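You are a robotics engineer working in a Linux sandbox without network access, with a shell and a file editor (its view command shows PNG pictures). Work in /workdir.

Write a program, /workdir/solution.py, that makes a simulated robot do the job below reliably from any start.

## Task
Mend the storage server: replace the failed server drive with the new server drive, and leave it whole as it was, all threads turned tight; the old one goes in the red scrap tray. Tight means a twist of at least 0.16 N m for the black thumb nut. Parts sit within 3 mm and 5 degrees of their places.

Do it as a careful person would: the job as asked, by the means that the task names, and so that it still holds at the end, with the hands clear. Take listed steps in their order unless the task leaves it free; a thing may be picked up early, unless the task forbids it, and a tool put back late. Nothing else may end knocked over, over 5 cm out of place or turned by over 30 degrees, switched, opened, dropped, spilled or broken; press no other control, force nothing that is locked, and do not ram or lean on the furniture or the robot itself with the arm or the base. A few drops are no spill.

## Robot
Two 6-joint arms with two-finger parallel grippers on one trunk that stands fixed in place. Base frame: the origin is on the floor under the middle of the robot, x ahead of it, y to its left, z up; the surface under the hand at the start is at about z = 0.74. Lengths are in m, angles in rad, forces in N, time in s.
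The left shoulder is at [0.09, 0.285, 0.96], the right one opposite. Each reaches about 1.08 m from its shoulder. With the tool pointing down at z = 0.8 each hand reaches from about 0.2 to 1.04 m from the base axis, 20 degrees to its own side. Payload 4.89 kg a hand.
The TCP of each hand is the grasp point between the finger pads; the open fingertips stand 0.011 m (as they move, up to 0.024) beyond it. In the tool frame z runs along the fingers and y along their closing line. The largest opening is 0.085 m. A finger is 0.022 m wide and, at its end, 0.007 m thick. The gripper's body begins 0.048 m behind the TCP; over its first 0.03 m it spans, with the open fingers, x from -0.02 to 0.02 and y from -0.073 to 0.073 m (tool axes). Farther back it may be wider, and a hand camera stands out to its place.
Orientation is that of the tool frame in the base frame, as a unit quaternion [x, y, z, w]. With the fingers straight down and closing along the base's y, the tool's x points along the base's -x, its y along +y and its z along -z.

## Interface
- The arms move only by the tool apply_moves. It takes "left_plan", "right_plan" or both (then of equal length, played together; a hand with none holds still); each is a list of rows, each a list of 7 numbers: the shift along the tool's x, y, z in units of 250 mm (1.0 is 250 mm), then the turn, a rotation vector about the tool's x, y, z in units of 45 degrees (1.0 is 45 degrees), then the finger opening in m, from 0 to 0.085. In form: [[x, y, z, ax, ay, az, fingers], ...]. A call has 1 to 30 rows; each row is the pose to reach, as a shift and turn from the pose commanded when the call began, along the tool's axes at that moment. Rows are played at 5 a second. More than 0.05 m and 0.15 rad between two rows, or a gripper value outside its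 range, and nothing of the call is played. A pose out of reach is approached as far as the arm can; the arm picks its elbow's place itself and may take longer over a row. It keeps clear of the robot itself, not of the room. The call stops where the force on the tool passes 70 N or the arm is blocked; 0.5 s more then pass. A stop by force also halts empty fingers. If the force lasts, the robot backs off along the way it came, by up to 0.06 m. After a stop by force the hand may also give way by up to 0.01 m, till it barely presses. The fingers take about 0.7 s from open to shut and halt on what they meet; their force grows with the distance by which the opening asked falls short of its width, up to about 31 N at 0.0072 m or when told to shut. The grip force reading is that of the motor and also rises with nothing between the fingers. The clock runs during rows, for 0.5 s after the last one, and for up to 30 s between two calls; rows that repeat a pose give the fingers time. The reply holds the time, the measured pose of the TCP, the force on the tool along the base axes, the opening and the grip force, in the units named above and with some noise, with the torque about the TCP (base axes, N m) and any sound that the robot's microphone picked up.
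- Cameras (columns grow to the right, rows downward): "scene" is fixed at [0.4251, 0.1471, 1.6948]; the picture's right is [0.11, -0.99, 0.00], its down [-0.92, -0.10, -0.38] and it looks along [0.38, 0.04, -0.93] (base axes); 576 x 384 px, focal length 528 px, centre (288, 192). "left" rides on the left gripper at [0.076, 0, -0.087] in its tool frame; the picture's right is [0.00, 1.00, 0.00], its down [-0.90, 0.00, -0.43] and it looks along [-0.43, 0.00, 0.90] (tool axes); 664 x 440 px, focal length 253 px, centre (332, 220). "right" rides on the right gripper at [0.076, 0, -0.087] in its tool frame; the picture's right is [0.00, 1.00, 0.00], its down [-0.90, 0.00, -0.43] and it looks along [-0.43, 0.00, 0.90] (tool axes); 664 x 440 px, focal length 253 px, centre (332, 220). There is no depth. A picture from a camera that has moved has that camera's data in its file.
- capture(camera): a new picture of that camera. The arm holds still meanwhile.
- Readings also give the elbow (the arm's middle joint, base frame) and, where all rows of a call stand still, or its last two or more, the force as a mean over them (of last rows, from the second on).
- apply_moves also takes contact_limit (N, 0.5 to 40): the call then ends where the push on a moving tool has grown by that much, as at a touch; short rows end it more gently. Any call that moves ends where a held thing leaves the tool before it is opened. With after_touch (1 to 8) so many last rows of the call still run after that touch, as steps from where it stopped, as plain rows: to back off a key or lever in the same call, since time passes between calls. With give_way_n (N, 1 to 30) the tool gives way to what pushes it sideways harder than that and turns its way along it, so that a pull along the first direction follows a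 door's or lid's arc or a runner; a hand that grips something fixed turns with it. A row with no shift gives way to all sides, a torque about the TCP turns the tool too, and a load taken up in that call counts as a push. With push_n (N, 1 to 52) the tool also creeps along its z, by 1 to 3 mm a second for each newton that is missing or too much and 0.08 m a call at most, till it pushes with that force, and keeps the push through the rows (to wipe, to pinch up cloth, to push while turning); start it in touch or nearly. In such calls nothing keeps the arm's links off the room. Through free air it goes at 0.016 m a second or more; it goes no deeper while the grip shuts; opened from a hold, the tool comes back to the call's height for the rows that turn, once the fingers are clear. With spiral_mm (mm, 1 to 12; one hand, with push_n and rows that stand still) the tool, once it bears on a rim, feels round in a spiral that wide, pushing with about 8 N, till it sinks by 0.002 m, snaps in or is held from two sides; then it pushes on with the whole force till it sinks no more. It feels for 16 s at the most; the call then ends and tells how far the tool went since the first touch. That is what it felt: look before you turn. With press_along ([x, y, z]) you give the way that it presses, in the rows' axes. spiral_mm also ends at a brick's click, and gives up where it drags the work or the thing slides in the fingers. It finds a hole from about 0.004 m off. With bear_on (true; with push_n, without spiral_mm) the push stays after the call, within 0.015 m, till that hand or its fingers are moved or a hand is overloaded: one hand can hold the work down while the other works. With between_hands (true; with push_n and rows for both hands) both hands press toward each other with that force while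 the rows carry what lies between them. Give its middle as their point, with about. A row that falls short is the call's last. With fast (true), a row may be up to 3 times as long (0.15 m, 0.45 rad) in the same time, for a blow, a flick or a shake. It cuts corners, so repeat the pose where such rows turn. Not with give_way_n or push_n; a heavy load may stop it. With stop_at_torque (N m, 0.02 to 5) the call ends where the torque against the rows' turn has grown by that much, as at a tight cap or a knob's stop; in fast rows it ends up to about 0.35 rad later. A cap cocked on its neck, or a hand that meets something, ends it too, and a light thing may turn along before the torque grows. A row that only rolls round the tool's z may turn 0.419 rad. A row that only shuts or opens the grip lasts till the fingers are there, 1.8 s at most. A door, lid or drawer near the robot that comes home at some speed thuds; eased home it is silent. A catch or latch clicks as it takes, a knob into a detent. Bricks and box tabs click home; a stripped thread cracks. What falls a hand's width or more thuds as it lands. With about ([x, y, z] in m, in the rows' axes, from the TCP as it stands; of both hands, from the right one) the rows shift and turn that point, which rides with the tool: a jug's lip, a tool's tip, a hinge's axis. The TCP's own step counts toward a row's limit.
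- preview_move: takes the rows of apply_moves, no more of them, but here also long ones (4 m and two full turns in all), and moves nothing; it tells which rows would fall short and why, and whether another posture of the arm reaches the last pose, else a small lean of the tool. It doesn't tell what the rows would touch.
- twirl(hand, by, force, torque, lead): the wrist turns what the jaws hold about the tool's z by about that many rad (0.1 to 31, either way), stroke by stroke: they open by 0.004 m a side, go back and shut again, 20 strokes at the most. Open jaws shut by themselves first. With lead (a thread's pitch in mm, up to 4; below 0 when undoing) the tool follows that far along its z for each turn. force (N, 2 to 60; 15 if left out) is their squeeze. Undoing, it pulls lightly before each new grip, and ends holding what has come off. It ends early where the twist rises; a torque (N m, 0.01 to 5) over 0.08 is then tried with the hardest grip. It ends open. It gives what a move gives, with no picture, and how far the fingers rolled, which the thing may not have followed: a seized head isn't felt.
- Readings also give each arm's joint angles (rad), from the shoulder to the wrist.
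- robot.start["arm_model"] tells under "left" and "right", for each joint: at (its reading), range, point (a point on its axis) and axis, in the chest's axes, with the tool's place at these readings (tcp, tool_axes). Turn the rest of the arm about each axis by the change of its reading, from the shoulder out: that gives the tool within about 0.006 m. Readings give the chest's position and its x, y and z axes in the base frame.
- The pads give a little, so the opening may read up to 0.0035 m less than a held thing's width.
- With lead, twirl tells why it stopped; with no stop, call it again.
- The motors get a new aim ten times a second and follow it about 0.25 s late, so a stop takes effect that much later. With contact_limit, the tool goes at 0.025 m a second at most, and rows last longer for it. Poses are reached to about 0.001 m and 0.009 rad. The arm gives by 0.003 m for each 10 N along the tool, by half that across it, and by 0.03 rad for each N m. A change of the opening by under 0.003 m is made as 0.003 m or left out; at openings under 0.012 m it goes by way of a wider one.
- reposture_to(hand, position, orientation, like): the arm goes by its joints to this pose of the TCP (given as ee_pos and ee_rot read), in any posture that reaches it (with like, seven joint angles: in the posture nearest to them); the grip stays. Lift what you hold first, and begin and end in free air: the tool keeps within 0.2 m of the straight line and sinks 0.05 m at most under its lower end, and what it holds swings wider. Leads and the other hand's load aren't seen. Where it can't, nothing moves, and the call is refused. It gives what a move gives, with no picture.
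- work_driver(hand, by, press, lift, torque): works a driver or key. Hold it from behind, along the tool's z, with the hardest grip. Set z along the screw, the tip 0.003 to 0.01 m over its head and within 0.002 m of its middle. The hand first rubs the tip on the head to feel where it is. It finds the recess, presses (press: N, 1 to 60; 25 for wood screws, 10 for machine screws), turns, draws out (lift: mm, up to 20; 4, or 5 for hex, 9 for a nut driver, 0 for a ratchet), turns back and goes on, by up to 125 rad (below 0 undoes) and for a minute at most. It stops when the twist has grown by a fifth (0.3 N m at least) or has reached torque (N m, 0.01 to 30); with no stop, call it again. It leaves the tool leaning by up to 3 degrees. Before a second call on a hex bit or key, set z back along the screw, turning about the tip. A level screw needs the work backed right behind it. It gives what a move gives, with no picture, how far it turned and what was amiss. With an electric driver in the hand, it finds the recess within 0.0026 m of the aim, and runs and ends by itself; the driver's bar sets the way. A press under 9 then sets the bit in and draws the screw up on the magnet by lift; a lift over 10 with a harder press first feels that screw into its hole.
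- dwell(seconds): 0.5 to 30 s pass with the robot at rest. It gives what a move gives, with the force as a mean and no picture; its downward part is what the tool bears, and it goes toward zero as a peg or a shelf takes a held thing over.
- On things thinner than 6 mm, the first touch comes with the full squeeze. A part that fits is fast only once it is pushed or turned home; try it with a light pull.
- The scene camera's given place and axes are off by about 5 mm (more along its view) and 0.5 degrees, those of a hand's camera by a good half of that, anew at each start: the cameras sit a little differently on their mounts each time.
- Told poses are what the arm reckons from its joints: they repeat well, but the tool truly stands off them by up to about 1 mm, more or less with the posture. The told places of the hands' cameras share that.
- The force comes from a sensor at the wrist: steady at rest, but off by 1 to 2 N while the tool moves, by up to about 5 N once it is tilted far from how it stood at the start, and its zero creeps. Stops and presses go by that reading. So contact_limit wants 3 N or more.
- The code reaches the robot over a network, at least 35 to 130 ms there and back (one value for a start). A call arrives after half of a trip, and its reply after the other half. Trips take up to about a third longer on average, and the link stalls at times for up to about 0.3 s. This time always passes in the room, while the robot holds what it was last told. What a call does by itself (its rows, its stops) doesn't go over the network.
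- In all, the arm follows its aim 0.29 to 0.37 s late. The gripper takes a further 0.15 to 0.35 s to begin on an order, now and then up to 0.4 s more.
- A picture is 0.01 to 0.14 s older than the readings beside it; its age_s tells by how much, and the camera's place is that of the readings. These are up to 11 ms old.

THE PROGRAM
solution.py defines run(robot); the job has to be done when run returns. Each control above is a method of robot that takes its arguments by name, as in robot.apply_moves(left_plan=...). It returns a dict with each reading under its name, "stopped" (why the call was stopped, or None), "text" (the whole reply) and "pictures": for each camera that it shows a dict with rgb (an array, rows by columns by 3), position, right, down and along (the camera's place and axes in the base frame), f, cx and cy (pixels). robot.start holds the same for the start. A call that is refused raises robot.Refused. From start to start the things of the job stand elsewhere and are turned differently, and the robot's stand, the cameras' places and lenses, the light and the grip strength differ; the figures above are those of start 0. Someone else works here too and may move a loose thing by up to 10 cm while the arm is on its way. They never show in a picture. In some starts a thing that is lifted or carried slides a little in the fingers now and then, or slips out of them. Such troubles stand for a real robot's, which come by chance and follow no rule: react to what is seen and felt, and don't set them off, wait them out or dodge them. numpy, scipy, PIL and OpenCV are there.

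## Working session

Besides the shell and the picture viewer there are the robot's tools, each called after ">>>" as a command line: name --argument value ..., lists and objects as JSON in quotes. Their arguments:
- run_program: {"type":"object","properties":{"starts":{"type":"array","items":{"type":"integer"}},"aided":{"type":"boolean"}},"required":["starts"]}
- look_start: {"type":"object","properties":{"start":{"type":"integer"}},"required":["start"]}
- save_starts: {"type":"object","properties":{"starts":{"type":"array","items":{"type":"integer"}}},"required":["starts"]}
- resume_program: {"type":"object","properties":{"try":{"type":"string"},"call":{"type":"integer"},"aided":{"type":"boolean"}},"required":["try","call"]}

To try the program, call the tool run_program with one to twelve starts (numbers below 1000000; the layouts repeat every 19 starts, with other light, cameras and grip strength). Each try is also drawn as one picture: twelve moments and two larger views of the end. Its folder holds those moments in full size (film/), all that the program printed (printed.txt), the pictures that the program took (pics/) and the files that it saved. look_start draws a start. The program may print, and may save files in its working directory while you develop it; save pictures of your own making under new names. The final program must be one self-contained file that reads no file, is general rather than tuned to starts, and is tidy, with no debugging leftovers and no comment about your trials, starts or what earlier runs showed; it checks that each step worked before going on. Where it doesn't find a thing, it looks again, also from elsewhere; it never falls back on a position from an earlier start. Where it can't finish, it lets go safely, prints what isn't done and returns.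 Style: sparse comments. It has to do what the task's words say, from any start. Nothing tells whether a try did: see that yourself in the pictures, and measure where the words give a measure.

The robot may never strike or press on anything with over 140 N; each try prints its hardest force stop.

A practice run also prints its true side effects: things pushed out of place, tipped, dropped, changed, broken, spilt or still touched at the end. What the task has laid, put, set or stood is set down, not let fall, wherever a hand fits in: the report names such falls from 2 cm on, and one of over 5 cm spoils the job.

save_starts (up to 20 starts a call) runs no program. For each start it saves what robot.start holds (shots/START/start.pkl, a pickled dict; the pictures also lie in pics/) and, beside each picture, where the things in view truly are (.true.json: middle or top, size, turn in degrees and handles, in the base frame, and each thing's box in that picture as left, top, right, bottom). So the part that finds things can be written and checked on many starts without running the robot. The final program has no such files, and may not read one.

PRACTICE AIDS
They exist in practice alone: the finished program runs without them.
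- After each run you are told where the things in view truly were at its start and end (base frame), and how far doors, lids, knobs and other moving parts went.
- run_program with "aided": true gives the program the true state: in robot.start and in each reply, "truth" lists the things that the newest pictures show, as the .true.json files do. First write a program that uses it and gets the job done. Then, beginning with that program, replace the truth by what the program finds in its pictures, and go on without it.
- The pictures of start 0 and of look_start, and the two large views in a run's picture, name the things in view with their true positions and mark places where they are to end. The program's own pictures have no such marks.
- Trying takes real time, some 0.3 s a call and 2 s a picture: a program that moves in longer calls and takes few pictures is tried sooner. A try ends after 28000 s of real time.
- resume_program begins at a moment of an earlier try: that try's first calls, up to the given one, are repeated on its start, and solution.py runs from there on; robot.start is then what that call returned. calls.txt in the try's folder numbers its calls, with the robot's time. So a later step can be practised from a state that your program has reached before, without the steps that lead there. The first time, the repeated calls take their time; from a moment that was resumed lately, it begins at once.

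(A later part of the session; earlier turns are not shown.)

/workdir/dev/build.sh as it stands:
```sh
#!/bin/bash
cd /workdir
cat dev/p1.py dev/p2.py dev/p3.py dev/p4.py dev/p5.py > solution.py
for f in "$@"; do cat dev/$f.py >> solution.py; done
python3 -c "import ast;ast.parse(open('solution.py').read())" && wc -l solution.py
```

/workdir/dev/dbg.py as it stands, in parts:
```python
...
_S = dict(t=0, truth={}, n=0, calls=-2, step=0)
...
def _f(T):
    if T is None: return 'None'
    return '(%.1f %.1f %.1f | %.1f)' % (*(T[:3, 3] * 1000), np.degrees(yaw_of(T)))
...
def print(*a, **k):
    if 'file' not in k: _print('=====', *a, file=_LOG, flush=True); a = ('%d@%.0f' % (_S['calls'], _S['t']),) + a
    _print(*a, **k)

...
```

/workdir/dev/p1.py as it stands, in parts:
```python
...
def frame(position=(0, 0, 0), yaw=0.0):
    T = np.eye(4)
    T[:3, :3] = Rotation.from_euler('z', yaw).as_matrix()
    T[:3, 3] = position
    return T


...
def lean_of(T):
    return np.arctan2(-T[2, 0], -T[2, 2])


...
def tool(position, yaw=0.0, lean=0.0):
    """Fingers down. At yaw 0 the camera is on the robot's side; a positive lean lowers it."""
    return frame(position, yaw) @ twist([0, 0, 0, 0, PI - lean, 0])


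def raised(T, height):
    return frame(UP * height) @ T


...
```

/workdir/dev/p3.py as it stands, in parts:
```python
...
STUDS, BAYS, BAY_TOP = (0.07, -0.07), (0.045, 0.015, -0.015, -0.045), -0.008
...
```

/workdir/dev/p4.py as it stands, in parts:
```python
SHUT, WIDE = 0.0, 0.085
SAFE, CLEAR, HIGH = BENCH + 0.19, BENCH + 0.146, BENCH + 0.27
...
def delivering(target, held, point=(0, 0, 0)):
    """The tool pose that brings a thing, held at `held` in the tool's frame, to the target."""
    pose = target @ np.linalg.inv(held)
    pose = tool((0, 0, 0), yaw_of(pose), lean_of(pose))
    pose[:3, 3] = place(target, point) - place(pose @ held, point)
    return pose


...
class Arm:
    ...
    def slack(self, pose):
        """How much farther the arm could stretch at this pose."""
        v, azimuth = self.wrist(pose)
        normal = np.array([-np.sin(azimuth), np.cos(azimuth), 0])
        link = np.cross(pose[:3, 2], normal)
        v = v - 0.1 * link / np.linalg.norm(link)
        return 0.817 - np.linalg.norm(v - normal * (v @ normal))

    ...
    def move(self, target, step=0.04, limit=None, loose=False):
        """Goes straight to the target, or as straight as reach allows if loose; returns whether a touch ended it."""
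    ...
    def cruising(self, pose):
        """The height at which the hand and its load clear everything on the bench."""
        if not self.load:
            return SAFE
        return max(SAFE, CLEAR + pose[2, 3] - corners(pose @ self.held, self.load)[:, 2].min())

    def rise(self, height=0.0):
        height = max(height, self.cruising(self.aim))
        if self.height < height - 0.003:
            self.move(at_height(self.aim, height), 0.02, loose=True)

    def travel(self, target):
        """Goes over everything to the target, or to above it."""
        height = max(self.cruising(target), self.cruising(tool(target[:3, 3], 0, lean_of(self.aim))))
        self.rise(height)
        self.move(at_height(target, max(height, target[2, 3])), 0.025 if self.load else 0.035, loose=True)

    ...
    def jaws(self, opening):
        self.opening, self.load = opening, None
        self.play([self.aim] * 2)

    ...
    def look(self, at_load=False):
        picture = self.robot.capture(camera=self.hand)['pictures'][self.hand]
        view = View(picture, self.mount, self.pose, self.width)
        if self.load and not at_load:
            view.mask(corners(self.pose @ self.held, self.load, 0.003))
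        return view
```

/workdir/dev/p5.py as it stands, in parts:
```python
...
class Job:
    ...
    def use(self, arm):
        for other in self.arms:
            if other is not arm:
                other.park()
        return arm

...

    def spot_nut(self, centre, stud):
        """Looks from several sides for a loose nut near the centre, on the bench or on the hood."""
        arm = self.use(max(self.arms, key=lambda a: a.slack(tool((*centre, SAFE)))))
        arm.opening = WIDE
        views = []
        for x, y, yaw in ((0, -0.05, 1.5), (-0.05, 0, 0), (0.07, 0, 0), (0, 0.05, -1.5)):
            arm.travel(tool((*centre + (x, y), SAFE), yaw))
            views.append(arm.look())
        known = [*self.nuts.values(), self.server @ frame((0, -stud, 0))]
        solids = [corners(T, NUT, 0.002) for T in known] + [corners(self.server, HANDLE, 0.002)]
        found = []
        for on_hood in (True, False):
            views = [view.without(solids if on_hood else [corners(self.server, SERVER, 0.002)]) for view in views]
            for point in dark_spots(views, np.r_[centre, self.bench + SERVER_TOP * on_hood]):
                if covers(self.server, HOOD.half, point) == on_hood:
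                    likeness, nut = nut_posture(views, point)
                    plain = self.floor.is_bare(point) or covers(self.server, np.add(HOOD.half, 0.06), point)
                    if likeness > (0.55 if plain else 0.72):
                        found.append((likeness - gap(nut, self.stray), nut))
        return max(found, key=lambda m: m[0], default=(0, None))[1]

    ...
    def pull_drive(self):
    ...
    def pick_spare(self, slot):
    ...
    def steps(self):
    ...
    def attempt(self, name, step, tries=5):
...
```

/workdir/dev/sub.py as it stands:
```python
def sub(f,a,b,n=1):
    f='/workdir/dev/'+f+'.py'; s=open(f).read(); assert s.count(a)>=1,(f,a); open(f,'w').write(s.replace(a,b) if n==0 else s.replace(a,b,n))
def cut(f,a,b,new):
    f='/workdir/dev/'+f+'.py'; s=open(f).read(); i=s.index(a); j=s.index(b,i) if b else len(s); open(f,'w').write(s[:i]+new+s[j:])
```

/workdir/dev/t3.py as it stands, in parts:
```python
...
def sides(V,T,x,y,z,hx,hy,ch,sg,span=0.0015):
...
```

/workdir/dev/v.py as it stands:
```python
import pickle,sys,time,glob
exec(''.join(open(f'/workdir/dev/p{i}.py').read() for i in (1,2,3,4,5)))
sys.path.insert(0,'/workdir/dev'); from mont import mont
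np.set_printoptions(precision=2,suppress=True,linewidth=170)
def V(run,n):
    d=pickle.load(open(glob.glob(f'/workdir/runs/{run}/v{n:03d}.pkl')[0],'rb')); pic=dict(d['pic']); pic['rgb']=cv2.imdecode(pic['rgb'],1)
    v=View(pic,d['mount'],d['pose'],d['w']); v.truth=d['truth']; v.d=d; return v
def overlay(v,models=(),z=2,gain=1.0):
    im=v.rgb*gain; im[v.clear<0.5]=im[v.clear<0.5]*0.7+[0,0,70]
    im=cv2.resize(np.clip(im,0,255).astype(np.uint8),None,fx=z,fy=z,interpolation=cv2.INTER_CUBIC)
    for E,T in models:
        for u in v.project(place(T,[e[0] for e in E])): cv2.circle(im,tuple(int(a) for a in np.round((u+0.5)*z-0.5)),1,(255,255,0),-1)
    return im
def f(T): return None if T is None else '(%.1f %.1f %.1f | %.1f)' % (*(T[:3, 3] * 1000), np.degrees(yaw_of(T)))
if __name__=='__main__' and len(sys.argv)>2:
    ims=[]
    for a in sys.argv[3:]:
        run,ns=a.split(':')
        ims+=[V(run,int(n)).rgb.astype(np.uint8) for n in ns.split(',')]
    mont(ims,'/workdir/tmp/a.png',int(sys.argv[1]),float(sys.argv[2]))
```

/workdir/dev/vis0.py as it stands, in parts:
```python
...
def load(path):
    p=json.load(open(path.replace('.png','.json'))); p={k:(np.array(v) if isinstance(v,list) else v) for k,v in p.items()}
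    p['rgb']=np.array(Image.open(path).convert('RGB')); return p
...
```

```bash
cd /workdir/dev && cp x.py old/x_nut.py && cat > /tmp/e.py <<'EOF'
from sub import *
cut('p5','    def spot_nut(self, centre, stud):','        known = [*self.nuts','''    def look_about(self, centre):
        """Views of a spot from four sides."""
        arm = self.use(max(self.arms, key=lambda a: a.slack(tool((*centre, SAFE)))))
        arm.opening = WIDE
        views = []
        for x, y, yaw in ((0, -0.05, 1.5), (-0.05, 0, 0), (0.07, 0, 0), (0, 0.05, -1.5)):
            arm.travel(tool((*centre + (x, y), SAFE), yaw))
            views.append(arm.look())
        return views

    def spot_nut(self, centre, stud):
        """A loose nut near the centre, on the bench or on the hood."""
        views = self.look_about(centre)
''')
EOF
PYTHONPATH=. python3 /tmp/e.py; cat > x.py <<'EOF'

def _drop(job, arm, a, b, rng):
    u = rng.uniform(-0.25, 1.1)
    if u < 0:
        arm.move(raised(arm.aim, (arm.cruising(arm.aim) - arm.height) * -u * 4), 0.02, loose=True)
    else:
        u = min(u, 1)
        arm.travel(tool(a[:3, 3] + u * (b[:3, 3] - a[:3, 3]), arm.yaw(a) + u * (arm.yaw(b) - arm.yaw(a)), lean_of(a) + u * (lean_of(b) - lean_of(a))))
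    where = arm.pose @ arm.held
    print('drop', arm.load.name, '%.2f' % u, _f(where))
    arm.jaws(min(arm.width + 0.008, WIDE))
    arm.rise(1.0)
    job.look_about(where[:2, 3])
    print([(t['name'], t['centre'], t['tilt']) for t in _S['truth'] if 'centre' in t and t['name'].endswith('server drive') and abs(t['centre'][2] - 0.8) > 0.0005])

def run(robot):
    rng = np.random.default_rng(int(robot.start['pictures']['scene']['rgb'].sum()))
    job = Job(robot)
    for s in job.steps()[:8]:
        if not job.attempt(*s): return
    job.attempt('nothing', lambda: None)
    arm = job.pull_drive()
    _drop(job, arm, arm.aim, tool(job.tray[:3, 3] + (0.04, 0, 0)), rng)
    slot = job.server @ frame((0, job.bay, BAY_TOP))
    arm = job.pick_spare(slot)
    _drop(job, arm, arm.aim, delivering(slot @ frame((-0.11 * rng.integers(2), 0, 0)), arm.held), rng)
    job.attempt('drawing back', job.withdraw)
EOF
cd ..; dev/build.sh dbg x
```

```text
1626 solution.py
```

>>> run_program --starts '[0,1,2,3,4,5,7,9,12,14,16,18]' --aided true

```text
start 0: the program ran to its end; ended at 632 s after 134 calls; force stops 0; side effects: ss failed was dropped, not set down; picture: runs/023_start0/film.png
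truly, at the start (base frame, m): storage server middle [0.828, 0.116, 0.804], turned -95.0 degrees; server hood middle [0.828, 0.116, 0.844], turned -95.0 degrees; server drive middle [0.632, 0.178, 0.794], turned -101.0 degrees; black thumb nut middle [0.834, 0.186, 0.867], turned -95.0 degrees; black thumb nut middle [0.822, 0.047, 0.867], turned -95.0 degrees; red scrap tray top [0.79, -0.073, 0.744], turned -90.0 degrees; tall thumb nut middle [0.708, 0.383, 0.763], turned 90.0 degrees; tall thumb nut middle [0.753, 0.383, 0.763], turned 90.0 degrees; blue heat sink middle [0.662, 0.413, 0.752], turned -82.0 degrees; gold heat sink middle [0.654, 0.487, 0.756], turned -94.0 degrees; socket frame middle [0.594, 0.407, 0.751], turned -90.0 degrees; processor middle [0.592, 0.489, 0.755], turned 0.0 degrees; cooler fan middle [0.72, 0.479, 0.751], turned -95.0 degrees; cooler tray middle [0.71, 0.443, 0.748], turned -90.0 degrees; tall thumb nut middle [0.798, 0.383, 0.763], turned 90.0 degrees; tall thumb nut middle [0.843, 0.383, 0.763], turned 90.0 degrees
truly, at the end (base frame, m): storage server middle [0.828, 0.116, 0.804], turned -95.0 degrees; server hood middle [0.638, 0.013, 0.774], turned -95.0 degrees; server drive middle [0.832, 0.161, 0.8], turned -95.0 degrees; server drive middle [0.829, 0.131, 0.8], turned -95.0 degrees; server drive middle [0.719, 0.113, 0.79], turned -95.0 degrees; server drive middle [0.824, 0.071, 0.8], turned -95.0 degrees; black thumb nut middle [0.728, 0.246, 0.749], turned 134.0 degrees; black thumb nut middle [0.547, 0.096, 0.749], turned 135.0 degrees; failed server drive middle [0.797, -0.055, 0.794], turned 179.0 degrees; red scrap tray top [0.79, -0.072, 0.744], turned -90.0 degrees; processor middle [0.592, 0.489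, 0.755], turned 0.0 degrees; mouse box middle [0.608, -0.459, 0.758], turned 3.0 degrees; socket frame middle [0.594, 0.407, 0.751], turned -90.0 degrees; charger box middle [0.608, -0.364, 0.757], turned -2.0 degrees; gold heat sink middle [0.654, 0.487, 0.756], turned -94.0 degrees; blue heat sink middle [0.662, 0.413, 0.752], turned -82.0 degrees
truly, parts that move: brown carton left bottom flap turns from 90 (shut) to 0 (open) degrees: 0 at the start, 0 to 0 on the way, 0 at the end; brown carton front bottom flap turns from 90 (shut) to 0 (open) degrees: 0 at the start, 0 to 0 on the way, 0 at the end; brown carton left wall turns from 90 (shut) to 0 (open) degrees: 2 at the start, 2 to 2 on the way, 2 at the end
100@566 drop failed drive 1.00 (796.0 -55.8 985.8 | -90.0)
111@588 [('server drive', [0.632, 0.178, 0.794], 0), ('failed server drive', [0.797, -0.055, 0.794], 0)]
123@612 drop new drive 0.80 (700.3 124.0 985.7 | -6.1)
133@628 [('server drive', [0.719, 0.113, 0.79], 71), ('failed server drive', [0.797, -0.055, 0.794], 0)]

start 1: the program ran to its end; ended at 641 s after 136 calls; force stops 0; side effects: ss failed was dropped, not set down; picture: runs/023_start1/film.png
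truly, at the start (base frame, m): storage server middle [0.816, 0.063, 0.804], turned -70.0 degrees; server hood middle [0.816, 0.063, 0.844], turned -70.0 degrees; server drive middle [0.829, 0.221, 0.794], turned -87.0 degrees; black thumb nut middle [0.791, 0.128, 0.867], turned -70.0 degrees; black thumb nut middle [0.84, -0.003, 0.867], turned -70.0 degrees; red scrap tray top [0.84, -0.123, 0.744], turned -90.0 degrees; socket frame middle [0.644, 0.357, 0.751], turned -90.0 degrees; processor middle [0.642, 0.439, 0.755], turned 0.0 degrees; blue heat sink middle [0.712, 0.363, 0.752], turned -82.0 degrees; gold heat sink middle [0.704, 0.437, 0.756], turned -94.0 degrees; tall thumb nut middle [0.758, 0.333, 0.763], turned 90.0 degrees; charger box middle [0.658, -0.414, 0.757], turned -2.0 degrees; cooler tray middle [0.76, 0.393, 0.748], turned -90.0 degrees; tall thumb nut middle [0.803, 0.333, 0.763], turned 90.0 degrees; cooler fan middle [0.77, 0.429, 0.751], turned -95.0 degrees; mouse box middle [0.658, -0.509, 0.758], turned 3.0 degrees
truly, at the end (base frame, m): storage server middle [0.816, 0.063, 0.804], turned -70.0 degrees; server hood middle [0.686, 0.042, 0.774], turned -70.0 degrees; server drive middle [0.8, 0.105, 0.8], turned -70.0 degrees; server drive middle [0.81, 0.077, 0.8], turned -70.0 degrees; server drive middle [0.83, 0.221, 0.794], turned -87.0 degrees; server drive middle [0.831, 0.021, 0.8], turned -70.0 degrees; black thumb nut middle [0.725, 0.192, 0.749], turned 135.0 degrees; black thumb nut middle [0.715, -0.098, 0.749], turned 134.0 degrees; failed server drive middle [0.779, -0.157, 0.779], turned 20.0 degrees; red scrap tray top [0.838, -0.142, 0.744], turned -80.0 degrees; processor middle [0.642, 0.439, 0.755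], turned 0.0 degrees; mouse box middle [0.658, -0.509, 0.758], turned 3.0 degrees; charger box middle [0.658, -0.414, 0.757], turned -2.0 degrees; socket frame middle [0.644, 0.357, 0.751], turned -90.0 degrees; gold heat sink middle [0.704, 0.437, 0.756], turned -94.0 degrees; blue heat sink middle [0.712, 0.363, 0.752], turned -82.0 degrees
103@575 drop failed drive 0.86 (796.6 -54.5 986.2 | 80.0)
114@597 [('server drive', [0.829, 0.221, 0.794], 0), ('failed server drive', [0.779, -0.157, 0.779], 90)]
125@620 drop new drive -0.15 (829.1 220.9 950.5 | 2.6)
135@636 [('server drive', [0.83, 0.221, 0.794], 0), ('failed server drive', [0.779, -0.157, 0.779], 90)]

start 2: the program ran to its end; ended at 624 s after 131 calls; force stops 0; side effects: none; picture: runs/023_start2/film.png
truly, at the start (base frame, m): storage server middle [0.678, 0.11, 0.804], turned -113.0 degrees; server hood middle [0.678, 0.11, 0.844], turned -113.0 degrees; server drive middle [0.718, 0.297, 0.794], turned -90.0 degrees; black thumb nut middle [0.705, 0.175, 0.867], turned -113.0 degrees; black thumb nut middle [0.65, 0.046, 0.867], turned -113.0 degrees; red scrap tray top [0.79, -0.073, 0.744], turned -90.0 degrees; socket frame middle [0.594, 0.407, 0.751], turned -90.0 degrees; processor middle [0.592, 0.489, 0.755], turned 0.0 degrees; blue heat sink middle [0.662, 0.413, 0.752], turned -82.0 degrees; tall thumb nut middle [0.708, 0.383, 0.763], turned 90.0 degrees; gold heat sink middle [0.654, 0.487, 0.756], turned -94.0 degrees; cooler tray middle [0.71, 0.443, 0.748], turned -90.0 degrees; tall thumb nut middle [0.753, 0.383, 0.763], turned 90.0 degrees; drive holder middle [0.718, 0.297, 0.757], turned -90.0 degrees; cooler fan middle [0.72, 0.479, 0.751],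 turned -95.0 degrees; red scrap tray middle [0.79, -0.073, 0.754], turned -90.0 degrees
truly, at the end (base frame, m): storage server middle [0.678, 0.11, 0.804], turned -113.0 degrees; server hood middle [0.579, 0.22, 0.774], turned -98.0 degrees; server drive middle [0.695, 0.152, 0.8], turned -113.0 degrees; server drive middle [0.683, 0.124, 0.8], turned -113.0 degrees; server drive middle [0.859, 0.052, 0.775], turned -121.0 degrees; server drive middle [0.66, 0.069, 0.8], turned -113.0 degrees; black thumb nut middle [0.549, 0.01, 0.749], turned 134.0 degrees; black thumb nut middle [0.599, -0.03, 0.749], turned 153.0 degrees; failed server drive middle [0.667, 0.099, 0.848], turned -113.0 degrees; red scrap tray top [0.79, -0.073, 0.744], turned -90.0 degrees; processor middle [0.592, 0.489, 0.755], turned 0.0 degrees; mouse box middle [0.608, -0.459, 0.758], turned 3.0 degrees; socket frame middle [0.594, 0.407, 0.751], turned -90.0 degrees; charger box middle [0.608, -0.364, 0.757], turned -2.0 degrees; gold heat sink middle [0.654, 0.487, 0.756], turned -94.0 degrees; blue heat sink middle [0.662, 0.413, 0.752], turned -82.0 degrees
truly, parts that move: brown carton left bottom flap turns from 90 (shut) to 0 (open) degrees: 0 at the start, 0 to 0 on the way, 0 at the end; brown carton front bottom flap turns from 90 (shut) to 0 (open) degrees: 0 at the start, 0 to 0 on the way, 0 at the end; brown carton left wall turns from 90 (shut) to 0 (open) degrees: 2 at the start, 2 to 2 on the way, 2 at the end
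99@567 drop failed drive -0.18 (671.1 96.5 969.4 | -23.1)
109@582 [('server drive', [0.718, 0.297, 0.794], 0), ('failed server drive', [0.667, 0.099, 0.848], 7)]
120@603 drop new drive 0.78 (680.7 140.0 985.7 | -18.0)
130@620 [('server drive', [0.859, 0.052, 0.775], 90), ('failed server drive', [0.667, 0.099, 0.848], 7)]

start 3: the program ran to its end; ended at 636 s after 130 calls; force stops 0; side effects: none; picture: runs/023_start3/film.png
truly, at the start (base frame, m): storage server middle [0.662, 0.008, 0.804], turned -82.0 degrees; server hood middle [0.662, 0.008, 0.844], turned -82.0 degrees; server drive middle [0.655, 0.161, 0.794], turned -93.0 degrees; black thumb nut middle [0.652, 0.077, 0.867], turned -82.0 degrees; black thumb nut middle [0.672, -0.061, 0.867], turned -82.0 degrees; red scrap tray top [0.69, -0.173, 0.744], turned -90.0 degrees; socket frame middle [0.494, 0.307, 0.751], turned -90.0 degrees; tall thumb nut middle [0.608, 0.283, 0.763], turned 90.0 degrees; blue heat sink middle [0.562, 0.313, 0.752], turned -82.0 degrees; processor middle [0.492, 0.389, 0.755], turned 0.0 degrees; gold heat sink middle [0.554, 0.387, 0.756], turned -94.0 degrees; tall thumb nut middle [0.653, 0.283, 0.763], turned 90.0 degrees; red scrap tray middle [0.69, -0.173, 0.754], turned -90.0 degrees; cooler tray middle [0.61, 0.343, 0.748], turned -90.0 degrees; cooler fan middle [0.62, 0.379, 0.751], turned -95.0 degrees; tall thumb nut middle [0.698, 0.283, 0.763], turned 90.0 degrees
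truly, at the end (base frame, m): storage server middle [0.662, 0.008, 0.804], turned -82.0 degrees; server hood middle [0.618, 0.013, 0.847], turned -87.0 degrees; server drive middle [0.655, 0.053, 0.8], turned -82.0 degrees; server drive middle [0.66, 0.023, 0.8], turned -82.0 degrees; server drive middle [0.668, -0.036, 0.8], turned -82.0 degrees; black thumb nut middle [0.543, 0.148, 0.749], turned 157.0 degrees; black thumb nut middle [0.561, -0.123, 0.749], turned 105.0 degrees; failed server drive middle [0.664, -0.007, 0.8], turned -82.0 degrees; red scrap tray top [0.69, -0.173, 0.744], turned -90.0 degrees; drive holder middle [0.655, 0.161, 0.757], turned -93.0 degrees; red scrap tray middle [0.69, -0.173, 0.754], turned -90.0 degrees; server leaflet middle [0.899, 0.044, 0.873], turned -92.0 degrees; charger box middle [0.508, -0.464, 0.757], turned -2.0 degrees; mouse box middle [0.508, -0.559, 0.758], turned 3.0 degrees; memory box middle [0.618, -0.479, 0.75], turned -87.0 degrees; fan box middle [0.623, -0.584, 0.753], turned -95.0 degrees
82@536 taking off the hood: the hood slipped out of the fingers
94@561 taking off the hood: something is in the way
106@586 taking off the hood: something is in the way
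118@610 taking off the hood: something is in the way
130@636 taking off the hood: something is in the way

start 4: the program ran to its end; ended at 615 s after 132 calls; force stops 0; side effects: ss failed was dropped, not set down; picture: runs/023_start4/film.png
truly, at the start (base frame, m): storage server middle [0.569, 0.062, 0.804], turned -123.0 degrees; server hood middle [0.569, 0.062, 0.844], turned -123.0 degrees; server drive middle [0.548, 0.225, 0.794], turned -93.0 degrees; black thumb nut middle [0.606, 0.121, 0.867], turned -123.0 degrees; black thumb nut middle [0.531, 0.003, 0.867], turned -123.0 degrees; red scrap tray top [0.69, -0.123, 0.744], turned -90.0 degrees; red scrap tray middle [0.69, -0.123, 0.754], turned -90.0 degrees; tall thumb nut middle [0.608, 0.333, 0.763], turned 90.0 degrees; tall thumb nut middle [0.653, 0.333, 0.763], turned 90.0 degrees; tall thumb nut middle [0.698, 0.333, 0.763], turned 90.0 degrees; blue heat sink middle [0.562, 0.363, 0.752], turned -82.0 degrees; gold heat sink middle [0.554, 0.437, 0.756], turned -94.0 degrees; cooler fan middle [0.62, 0.429, 0.751], turned -95.0 degrees; cooler tray middle [0.61, 0.393, 0.748], turned -90.0 degrees; tall thumb nut middle [0.743, 0.333, 0.763], turned 90.0 degrees; socket frame middle [0.494, 0.357, 0.751], turned -90.0 degrees
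truly, at the end (base frame, m): storage server middle [0.569, 0.062, 0.804], turned -123.0 degrees; server hood middle [0.729, 0.061, 0.774], turned -93.0 degrees; server drive middle [0.593, 0.1, 0.8], turned -123.0 degrees; server drive middle [0.577, 0.075, 0.8], turned -123.0 degrees; server drive middle [0.41, 0.138, 0.745], turned -13.0 degrees; server drive middle [0.544, 0.024, 0.8], turned -123.0 degrees; black thumb nut middle [0.485, 0.138, 0.751], turned 40.0 degrees; black thumb nut middle [0.459, -0.048, 0.749], turned 150.0 degrees; failed server drive middle [0.552, 0.055, 0.831], turned -123.0 degrees; red scrap tray top [0.69, -0.123, 0.744], turned -90.0 degrees; mouse box middle [0.508, -0.509, 0.758], turned 3.0 degrees; charger box middle [0.508, -0.414, 0.757], turned -2.0 degrees; gold heat sink middle [0.554, 0.437, 0.756], turned -94.0 degrees; socket frame middle [0.494, 0.357, 0.751], turned -90.0 degrees; blue heat sink middle [0.562, 0.363, 0.752], turned -82.0 degrees; memory box middle [0.618, -0.429, 0.75], turned -87.0 degrees
truly, parts that move: brown carton left bottom flap turns from 90 (shut) to 0 (open) degrees: 0 at the start, 0 to 0 on the way, 0 at the end; brown carton left wall turns from 90 (shut) to 0 (open) degrees: 2 at the start, 2 to 2 on the way, 2 at the end
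100@561 drop failed drive 0.14 (583.7 25.1 985.9 | -40.8)
110@575 [('server drive', [0.548, 0.225, 0.794], 0), ('failed server drive', [0.552, 0.055, 0.831], 46)]
121@596 drop new drive 0.63 (497.0 151.4 985.6 | -21.9)
131@612 [('server drive', [0.41, 0.138, 0.745], 90), ('failed server drive', [0.552, 0.055, 0.831], 46)]

start 5: the program ran to its end; ended at 653 s after 142 calls; force stops 0; side effects: ss failed was dropped, not set down; picture: runs/023_start5/film.png
truly, at the start (base frame, m): storage server middle [0.789, 0.004, 0.804], turned -73.0 degrees; server hood middle [0.789, 0.004, 0.844], turned -73.0 degrees; server drive middle [0.813, 0.17, 0.794], turned -92.0 degrees; black thumb nut middle [0.768, 0.071, 0.867], turned -73.0 degrees; black thumb nut middle [0.81, -0.063, 0.867], turned -73.0 degrees; red scrap tray top [0.84, -0.173, 0.744], turned -90.0 degrees; tall thumb nut middle [0.758, 0.283, 0.763], turned 90.0 degrees; socket frame middle [0.644, 0.307, 0.751], turned -90.0 degrees; blue heat sink middle [0.712, 0.313, 0.752], turned -82.0 degrees; tall thumb nut middle [0.803, 0.283, 0.763], turned 90.0 degrees; processor middle [0.642, 0.389, 0.755], turned 0.0 degrees; gold heat sink middle [0.704, 0.387, 0.756], turned -94.0 degrees; cooler tray middle [0.76, 0.343, 0.748], turned -90.0 degrees; cooler fan middle [0.77, 0.379, 0.751], turned -95.0 degrees; tall thumb nut middle [0.848, 0.283, 0.763], turned 90.0 degrees; drive holder middle [0.813, 0.17, 0.757], turned -92.0 degrees
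truly, at the end (base frame, m): storage server middle [0.789, 0.004, 0.804], turned -73.0 degrees; server hood middle [0.658, -0.016, 0.774], turned -72.0 degrees; server drive middle [0.776, 0.047, 0.8], turned -73.0 degrees; server drive middle [0.785, 0.018, 0.8], turned -73.0 degrees; server drive middle [0.77, 0.041, 0.87], turned -75.0 degrees; server drive middle [0.803, -0.039, 0.8], turned -73.0 degrees; black thumb nut middle [0.697, 0.135, 0.749], turned 136.0 degrees; black thumb nut middle [0.708, -0.135, 0.749], turned 132.0 degrees; failed server drive middle [0.797, 0.014, 0.855], turned 119.0 degrees; red scrap tray top [0.84, -0.173, 0.744], turned -90.0 degrees; charger box middle [0.658, -0.464, 0.757], turned -2.0 degrees; mouse box middle [0.658, -0.559, 0.758], turned 3.0 degrees
108@582 drop failed drive 0.12 (803.5 -30.3 986.3 | 26.0)
118@599 [('server drive', [0.813, 0.17, 0.794], 0), ('failed server drive', [0.797, 0.014, 0.855], 90)]
130@626 drop new drive 0.99 (793.7 -9.1 986.0 | 17.0)
141@648 [('server drive', [0.77, 0.041, 0.87], 84), ('failed server drive', [0.797, 0.014, 0.855], 90)]

start 7: the program ran to its end; ended at 643 s after 137 calls; force stops 0; side effects: ss failed was dropped, not set down; picture: runs/023_start7/film.png
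truly, at the start (base frame, m): storage server middle [0.83, 0.108, 0.804], turned -100.0 degrees; server hood middle [0.83, 0.108, 0.844], turned -100.0 degrees; server drive middle [0.882, 0.276, 0.794], turned -70.0 degrees; black thumb nut middle [0.842, 0.177, 0.867], turned -100.0 degrees; black thumb nut middle [0.818, 0.04, 0.867], turned -100.0 degrees; red scrap tray top [0.84, -0.073, 0.744], turned -90.0 degrees; socket frame middle [0.644, 0.407, 0.751], turned -90.0 degrees; processor middle [0.642, 0.489, 0.755], turned 0.0 degrees; tall thumb nut middle [0.758, 0.383, 0.763], turned 90.0 degrees; blue heat sink middle [0.712, 0.413, 0.752], turned -82.0 degrees; charger box middle [0.658, -0.364, 0.757], turned -2.0 degrees; gold heat sink middle [0.704, 0.487, 0.756], turned -94.0 degrees; red scrap tray middle [0.84, -0.073, 0.754], turned -90.0 degrees; tall thumb nut middle [0.803, 0.383, 0.763], turned 90.0 degrees; cooler tray middle [0.76, 0.443, 0.748], turned -90.0 degrees
truly, at the end (base frame, m): storage server middle [0.83, 0.108, 0.804], turned -100.0 degrees; server hood middle [0.698, 0.105, 0.774], turned -100.0 degrees; server drive middle [0.838, 0.153, 0.8], turned -100.0 degrees; server drive middle [0.833, 0.123, 0.8], turned -100.0 degrees; server drive middle [0.89, 0.243, 0.768], turned 110.0 degrees; server drive middle [0.822, 0.064, 0.8], turned -100.0 degrees; black thumb nut middle [0.739, 0.235, 0.749], turned 126.0 degrees; black thumb nut middle [0.709, -0.034, 0.749], turned 135.0 degrees; failed server drive middle [0.812, -0.104, 0.795], turned -179.0 degrees; red scrap tray top [0.84, -0.074, 0.744], turned -90.0 degrees; processor middle [0.642, 0.489, 0.755], turned 0.0 degrees; mouse box middle [0.658,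 -0.459, 0.758], turned 3.0 degrees; socket frame middle [0.644, 0.407, 0.751], turned -90.0 degrees; charger box middle [0.658, -0.364, 0.757], turned -2.0 degrees; gold heat sink middle [0.704, 0.487, 0.756], turned -94.0 degrees; brown carton left bottom flap middle [0.641, -0.639, 0.748], turned to 0.0 degrees (shut 90.0, open 0.0)
truly, parts that move: brown carton left bottom flap turns from 90 (shut) to 0 (open) degrees: 0 at the start, 0 to 0 on the way, 0 at the end
104@579 drop failed drive 0.97 (811.9 -32.8 986.6 | -87.3)
115@600 [('server drive', [0.882, 0.276, 0.794], 0), ('failed server drive', [0.812, -0.104, 0.795], 68)]
126@624 drop new drive -0.19 (881.9 275.8 965.4 | 20.5)
136@639 [('server drive', [0.89, 0.243, 0.768], 113), ('failed server drive', [0.812, -0.104, 0.795], 68)]

start 9: the program ran to its end; ended at 656 s after 139 calls; force stops 0; side effects: ss failed was dropped, not set down; picture: runs/023_start9/film.png
truly, at the start (base frame, m): storage server middle [0.816, -0.036, 0.804], turned -86.0 degrees; server hood middle [0.816, -0.036, 0.844], turned -86.0 degrees; server drive middle [0.95, 0.146, 0.794], turned -88.0 degrees; black thumb nut middle [0.812, 0.034, 0.867], turned -86.0 degrees; black thumb nut middle [0.821, -0.106, 0.867], turned -86.0 degrees; red scrap tray top [0.89, -0.223, 0.744], turned -90.0 degrees; socket frame middle [0.694, 0.257, 0.751], turned -90.0 degrees; processor middle [0.692, 0.339, 0.755], turned 0.0 degrees
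truly, at the end (base frame, m): storage server middle [0.816, -0.036, 0.804], turned -86.0 degrees; server hood middle [0.685, -0.035, 0.774], turned -86.0 degrees; server drive middle [0.813, 0.009, 0.8], turned -86.0 degrees; server drive middle [0.815, -0.021, 0.8], turned -86.0 degrees; server drive middle [0.969, 0.012, 0.745], turned 10.0 degrees; server drive middle [0.819, -0.081, 0.8], turned -86.0 degrees; black thumb nut middle [0.726, 0.104, 0.749], turned -44.0 degrees; black thumb nut middle [0.716, -0.166, 0.749], turned -75.0 degrees; failed server drive middle [0.818, -0.051, 0.801], turned -86.0 degrees; red scrap tray top [0.89, -0.223, 0.744], turned -90.0 degrees; charger box middle [0.708, -0.514, 0.757], turned -2.0 degrees; processor middle [0.692, 0.339, 0.755], turned 0.0 degrees
105@592 drop failed drive -0.21 (817.8 -50.3 976.6 | 3.8)
116@610 [('server drive', [0.95, 0.146, 0.794], 0), ('failed server drive', [0.818, -0.051, 0.801], 0)]
128@636 drop new drive 0.54 (819.5 34.9 985.4 | 2.7)
138@651 [('server drive', [0.969, 0.012, 0.745], 90), ('failed server drive', [0.818, -0.051, 0.801], 0)]

start 12: the program ran to its end; ended at 604 s after 132 calls; force stops 0; side effects: ss failed was dropped, not set down; picture: runs/023_start12/film.png
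truly, at the start (base frame, m): storage server middle [0.55, -0.074, 0.804], turned -117.0 degrees; server hood middle [0.55, -0.074, 0.844], turned -117.0 degrees; server drive middle [0.741, 0.111, 0.794], turned -105.0 degrees; black thumb nut middle [0.583, -0.012, 0.867], turned -117.0 degrees; black thumb nut middle [0.518, -0.137, 0.867], turned -117.0 degrees; red scrap tray top [0.735, -0.166, 0.744], turned -16.0 degrees; tall thumb nut middle [0.608, 0.233, 0.763], turned 90.0 degrees; tall thumb nut middle [0.653, 0.233, 0.763], turned 90.0 degrees; tall thumb nut middle [0.698, 0.233, 0.763], turned 90.0 degrees; blue heat sink middle [0.562, 0.263, 0.752], turned -82.0 degrees; tall thumb nut middle [0.743, 0.233, 0.763], turned 90.0 degrees; cooler tray middle [0.61, 0.293, 0.748], turned -90.0 degrees; socket frame middle [0.494, 0.257, 0.751], turned -90.0 degrees; cooler fan middle [0.62, 0.329, 0.751], turned -95.0 degrees; gold heat sink middle [0.554, 0.337, 0.756], turned -94.0 degrees; copper heat sink middle [0.716, 0.325, 0.76], turned -87.0 degrees
truly, at the end (base frame, m): storage server middle [0.55, -0.074, 0.804], turned -117.0 degrees; server hood middle [0.52, 0.095, 0.774], turned -163.0 degrees; server drive middle [0.571, -0.035, 0.8], turned -117.0 degrees; server drive middle [0.557, -0.061, 0.8], turned -117.0 degrees; server drive middle [0.584, 0.032, 0.79], turned -112.0 degrees; server drive middle [0.53, -0.114, 0.8], turned -117.0 degrees; black thumb nut middle [0.45, -0.194, 0.749], turned 103.0 degrees; black thumb nut middle [0.51, -0.224, 0.749], turned 104.0 degrees; failed server drive middle [0.543, -0.088, 0.801], turned -117.0 degrees; red scrap tray top [0.735, -0.166, 0.744], turned -16.0 degrees; charger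 box middle [0.508, -0.514, 0.757], turned -2.0 degrees; processor middle [0.492, 0.339, 0.755], turned 0.0 degrees; mouse box middle [0.508, -0.609, 0.758], turned 3.0 degrees; gold heat sink middle [0.554, 0.337, 0.756], turned -94.0 degrees; memory box middle [0.618, -0.529, 0.75], turned -87.0 degrees; mainboard middle [0.625, 0.545, 0.762], turned -90.0 degrees
99@546 drop failed drive -0.23 (543.2 -87.5 981.1 | -27.3)
109@559 [('server drive', [0.741, 0.111, 0.794], 0), ('failed server drive', [0.543, -0.088, 0.801], 0)]
121@584 drop new drive 0.53 (583.7 31.9 985.6 | -21.2)
131@600 [('server drive', [0.584, 0.032, 0.79], 0), ('failed server drive', [0.543, -0.088, 0.801], 0)]

start 14: the program ran to its end; ended at 661 s after 136 calls; force stops 0; side effects: ss failed was dropped, not set down; picture: runs/023_start14/film.png
truly, at the start (base frame, m): storage server middle [0.651, -0.085, 0.804], turned -63.0 degrees; server hood middle [0.651, -0.085, 0.844], turned -63.0 degrees; server drive middle [0.619, 0.078, 0.794], turned -94.0 degrees; black thumb nut middle [0.619, -0.023, 0.867], turned -63.0 degrees; black thumb nut middle [0.683, -0.148, 0.867], turned -63.0 degrees; red scrap tray top [0.69, -0.273, 0.744], turned -90.0 degrees; tall thumb nut middle [0.608, 0.183, 0.763], turned 90.0 degrees; red scrap tray middle [0.69, -0.273, 0.754], turned -90.0 degrees; socket frame middle [0.494, 0.207, 0.751], turned -90.0 degrees; blue heat sink middle [0.562, 0.213, 0.752], turned -82.0 degrees; tall thumb nut middle [0.653, 0.183, 0.763], turned 90.0 degrees; gold heat sink middle [0.554, 0.287, 0.756], turned -94.0 degrees; processor middle [0.492, 0.289, 0.755], turned 0.0 degrees; cooler tray middle [0.61, 0.243, 0.748], turned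 -90.0 degrees; cooler fan middle [0.62, 0.279, 0.751], turned -95.0 degrees; tall thumb nut middle [0.698, 0.183, 0.763], turned 90.0 degrees
truly, at the end (base frame, m): storage server middle [0.651, -0.085, 0.804], turned -63.0 degrees; server hood middle [0.511, -0.115, 0.774], turned -63.0 degrees; server drive middle [0.631, -0.045, 0.8], turned -63.0 degrees; server drive middle [0.644, -0.072, 0.8], turned -63.0 degrees; server drive middle [0.732, 0.042, 0.775], turned -88.0 degrees; server drive middle [0.671, -0.125, 0.8], turned -63.0 degrees; black thumb nut middle [0.5, 0.025, 0.749], turned 133.0 degrees; black thumb nut middle [0.559, -0.245, 0.749], turned -45.0 degrees; failed server drive middle [0.465, -0.304, 0.745], turned 39.0 degrees; red scrap tray top [0.691, -0.272, 0.744], turned -92.0 degrees; charger box middle [0.508, -0.564, 0.757], turned -2.0 degrees; processor middle [0.492, 0.289, 0.755], turned 0.0 degrees; mainboard middle [0.625, 0.495, 0.762], turned -90.0 degrees; mouse box middle [0.508, -0.659, 0.758], turned 3.0 degrees; memory box middle [0.618, -0.579, 0.75], turned -87.0 degrees; gold heat sink middle [0.554, 0.287, 0.756], turned -94.0 degrees
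103@598 drop failed drive 0.22 (672.6 -136.6 986.1 | 40.3)
113@615 [('server drive', [0.619, 0.078, 0.794], 0), ('failed server drive', [0.465, -0.304, 0.745], 90)]
124@636 drop new drive 0.15 (624.8 50.4 986.2 | 0.8)
135@657 [('server drive', [0.732, 0.042, 0.775], 90), ('failed server drive', [0.465, -0.304, 0.745], 90)]

start 16: the program ran to its end; ended at 647 s after 136 calls; force stops 0; side effects: ss failed was dropped, not set down; picture: runs/023_start16/film.png
truly, at the start (base frame, m): storage server middle [0.751, -0.047, 0.804], turned -94.0 degrees; server hood middle [0.751, -0.047, 0.844], turned -94.0 degrees; server drive middle [0.582, 0.054, 0.794], turned -59.0 degrees; black thumb nut middle [0.756, 0.023, 0.867], turned -94.0 degrees; black thumb nut middle [0.746, -0.116, 0.867], turned -94.0 degrees; red scrap tray top [0.74, -0.223, 0.744], turned -90.0 degrees; tall thumb nut middle [0.658, 0.233, 0.763], turned 90.0 degrees; tall thumb nut middle [0.703, 0.233, 0.763], turned 90.0 degrees; blue heat sink middle [0.612, 0.263, 0.752], turned -82.0 degrees; tall thumb nut middle [0.748, 0.233, 0.763], turned 90.0 degrees; socket frame middle [0.544, 0.257, 0.751], turned -90.0 degrees; cooler tray middle [0.66, 0.293, 0.748], turned -90.0 degrees; tall thumb nut middle [0.793, 0.233, 0.763], turned 90.0 degrees; gold heat sink middle [0.604, 0.337, 0.756], turned -94.0 degrees; drive holder middle [0.582, 0.054, 0.757], turned -59.0 degrees; cooler fan middle [0.67, 0.329, 0.751], turned -95.0 degrees
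truly, at the end (base frame, m): storage server middle [0.751, -0.047, 0.804], turned -94.0 degrees; server hood middle [0.59, -0.126, 0.774], turned -95.0 degrees; server drive middle [0.754, -0.002, 0.8], turned -94.0 degrees; server drive middle [0.752, -0.032, 0.8], turned -94.0 degrees; server drive middle [0.552, 0.093, 0.763], turned 121.0 degrees; server drive middle [0.748, -0.092, 0.8], turned -94.0 degrees; black thumb nut middle [0.689, 0.104, 0.749], turned 49.0 degrees; black thumb nut middle [0.499, -0.027, 0.749], turned 105.0 degrees; failed server drive middle [0.866, -0.128, 0.782], turned 4.0 degrees; red scrap tray top [0.74, -0.223, 0.744], turned -90.0 degrees; charger box middle [0.558, -0.514, 0.757], turned -2.0 degrees; mouse box middle [0.558, -0.609, 0.758], turned 3.0 degrees; gold heat sink middle [0.604, 0.337, 0.756], turned -94.0 degrees; memory box middle [0.668, -0.529, 0.75], turned -87.0 degrees; socket frame middle [0.544, 0.257, 0.751], turned -90.0 degrees; mainboard middle [0.675, 0.545, 0.762], turned -90.0 degrees
103@588 drop failed drive 0.43 (761.2 -132.5 985.7 | -41.3)
113@602 [('server drive', [0.582, 0.054, 0.794], 0), ('failed server drive', [0.866, -0.128, 0.782], 142)]
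124@623 drop new drive 0.20 (615.0 30.8 986.3 | 24.4)
135@643 [('server drive', [0.552, 0.093, 0.763], 112), ('failed server drive', [0.866, -0.128, 0.782], 142)]

start 18: the program ran to its end; ended at 652 s after 132 calls; force stops 0; side effects: ss failed was dropped, not set down; picture: runs/023_start18/film.png
truly, at the start (base frame, m): storage server middle [0.69, 0.053, 0.804], turned -32.0 degrees; server hood middle [0.69, 0.053, 0.844], turned -32.0 degrees; server drive middle [0.613, 0.225, 0.794], turned -92.0 degrees; black thumb nut middle [0.631, 0.09, 0.867], turned -32.0 degrees; black thumb nut middle [0.749, 0.016, 0.867], turned -32.0 degrees; red scrap tray top [0.74, -0.123, 0.744], turned -90.0 degrees; tall thumb nut middle [0.658, 0.333, 0.763], turned 90.0 degrees; tall thumb nut middle [0.703, 0.333, 0.763], turned 90.0 degrees; tall thumb nut middle [0.748, 0.333, 0.763], turned 90.0 degrees; blue heat sink middle [0.612, 0.363, 0.752], turned -82.0 degrees; cooler fan middle [0.67, 0.429, 0.751], turned -95.0 degrees; gold heat sink middle [0.604, 0.437, 0.756], turned -94.0 degrees; cooler tray middle [0.66, 0.393, 0.748], turned -90.0 degrees; tall thumb nut middle [0.793, 0.333, 0.763], turned 90.0 degrees; copper heat sink middle [0.766, 0.425, 0.76], turned -87.0 degrees; socket frame middle [0.544, 0.357, 0.751], turned -90.0 degrees
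truly, at the end (base frame, m): storage server middle [0.69, 0.053, 0.804], turned -32.0 degrees; server hood middle [0.54, -0.057, 0.774], turned -77.0 degrees; server drive middle [0.652, 0.077, 0.8], turned -32.0 degrees; server drive middle [0.678, 0.061, 0.8], turned -32.0 degrees; server drive middle [0.618, 0.143, 0.79], turned -75.0 degrees; server drive middle [0.728, 0.029, 0.8], turned -32.0 degrees; black thumb nut middle [0.539, 0.103, 0.749], turned -165.0 degrees; black thumb nut middle [0.499, 0.153, 0.749], turned 15.0 degrees; failed server drive middle [0.703, 0.045, 0.801], turned -32.0 degrees; red scrap tray top [0.74, -0.123, 0.744], turned -90.0 degrees; processor middle [0.542, 0.439, 0.755], turned 0.0 degrees; mouse box middle [0.558, -0.509, 0.758], turned 3.0 degrees; charger box middle [0.558, -0.414, 0.757], turned -2.0 degrees; socket frame middle [0.544, 0.357, 0.751], turned -90.0 degrees; gold heat sink middle [0.604, 0.437, 0.756], turned -94.0 degrees; blue heat sink middle [0.612, 0.363, 0.752], turned -82.0 degrees
truly, parts that move: brown carton left bottom flap turns from 90 (shut) to 0 (open) degrees: 0 at the start, 0 to 0 on the way, 0 at the end; brown carton front bottom flap turns from 90 (shut) to 0 (open) degrees: 0 at the start, 0 to 0 on the way, 0 at the end; brown carton left wall turns from 90 (shut) to 0 (open) degrees: 2 at the start, 2 to 2 on the way, 2 at the end
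100@596 drop failed drive -0.23 (703.2 44.9 980.6 | 57.8)
110@612 [('server drive', [0.613, 0.225, 0.794], 0), ('failed server drive', [0.703, 0.045, 0.801], 0)]
121@633 drop new drive 0.29 (622.0 145.1 986.1 | 15.9)
131@648 [('server drive', [0.618, 0.143, 0.79], 0), ('failed server drive', [0.703, 0.045, 0.801], 0)]
```

```bash
cd /workdir; dev/L 023_start3 74 96 230 | grep -v "hood shift"; python3 dev/v.py 3 0.7 023_start3:21,22,23,24
```

```text
 74 521 r move<travel<park (451.8 -470.5 1099.9 | 0.2) F [-0.6 0.6 0.6] w 40.0 g 0
 75 525 l move<travel<sight (661.7 6.5 930.0 | -82.0) F [0.4 0.1 0.4] w 39.5 g 0
 76 525 LOOK v021 
 76 525 see_hood (661.5 7.4 857.1 | 8.2) 
 77 526 l move<approach<pick_hood (662.0 7.6 919.4 | -81.9) F [0.6 0.4 0.4] w 39.5 g 0
 78 529 l move<lower<approach (660.8 7.2 884.3 | -81.9) F [0.5 0. 0.4] w 39.5 g 0
 79 530 l jaws<grasp<pick_hood (660.8 7.2 884.3 | -82.0) F [0. 0.3 0.2] w 16.1 g 36 HELD hood [ 1. 0. 40.] tilt 0
 80 533 l move<pick_hood<hood_off (661.8 7.0 903.9 | -81.9) F [ 0.6 0.2 -2.5] w 16.1 g 36 HELD hood [ 1. 0. 40.] tilt 0
 81 535 l move<rise<travel (661.4 7.1 961.7 | -81.9) F [ 0.4 0.3 -2.2] w 16.1 g 36 HELD hood [ 1. 1. 41.] tilt 0
 82 536 l move<travel<set_down (574.2 7.2 961.6 | -81.9) F [ 1. -0.1 0.1] w 0.0 g 29 HELD hood [ 1. 44. 115.] tilt 42 stopped in row 5 (left hand): the held thing left the tool; the commanded pose is now the measured one
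 83 538 l jaws<release<back_off (573.9 7.2 961.6 | -81.9) F [0.6 0.1 0.3] w 14.8 g 0
 84 541 l move<travel<look_around (574.9 7.7 1010.6 | -0.1) F [0.6 0.2 0.2] w 14.8 g 0
 85 541 LOOK v022 hood(618 13 847|3 tilt 42) failed_drive(664 -7 800|8)
 85 541 see_hood None 
 85 541 see_hood None 
 85 541 see_hood None 
 85 541 see_hood None 
 85 541 see_hood None 
 85 541 see_hood None 
 86 546 l move<travel<look_around (545.2 107.7 1010.0 | 28.6) F [ 1. -0.6 -0.1] w 14.8 g 0
 87 546 LOOK v023 
 87 546 see_hood None 
 87 546 see_hood None 
 87 546 see_hood None 
 87 546 see_hood None 
 87 546 see_hood (607.7 13.0 857.1 | 3.2) 
 88 553 l move<travel<sight (589.5 13.6 929.8 | -82.0) ln 7 F [ 0.4 0. -0.1] w 40.0 g 0
 89 553 LOOK v024 
 89 553 see_hood (607.9 13.0 856.8 | 3.0) 
 90 554 l move<approach<pick_hood (589.7 13.4 911.5 | -81.9) ln 7 F [ 1.1 -0.3 0. ] w 40.0 g 0
 91 557 l move<lower<approach (590.4 14.2 886.9 | -82.0) ln 7 F [1. 0.2 0.6] w 40.0 g 0 touch
 92 558 l move<lower<approach (589.2 13.9 891.3 | -82.0) ln 8 F [ 0.8 -0.1 0. ] w 40.0 g 0
 93 560 l move<lower<approach (590.1 14.0 887.4 | -82.0) ln 8 F [ 2.3 -0.5 0.5] w 40.0 g 1 touch
 94 561 l move<lower<approach (589.9 14.5 892.2 | -82.0) ln 8 F [ 0.9 0.1 -0.4] w 40.0 g 0
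 95 562 l move<rise<back_off (589.9 14.4 930.0 | -82.0) ln 8 F [ 0.7 -0.4 -0.2] w 40.0 g 0
 96 566 l move<travel<look_around (574.3 7.2 1010.3 | 0.3) F [ 0.5 -0.1 -0.5] w 40.0 g 0
```

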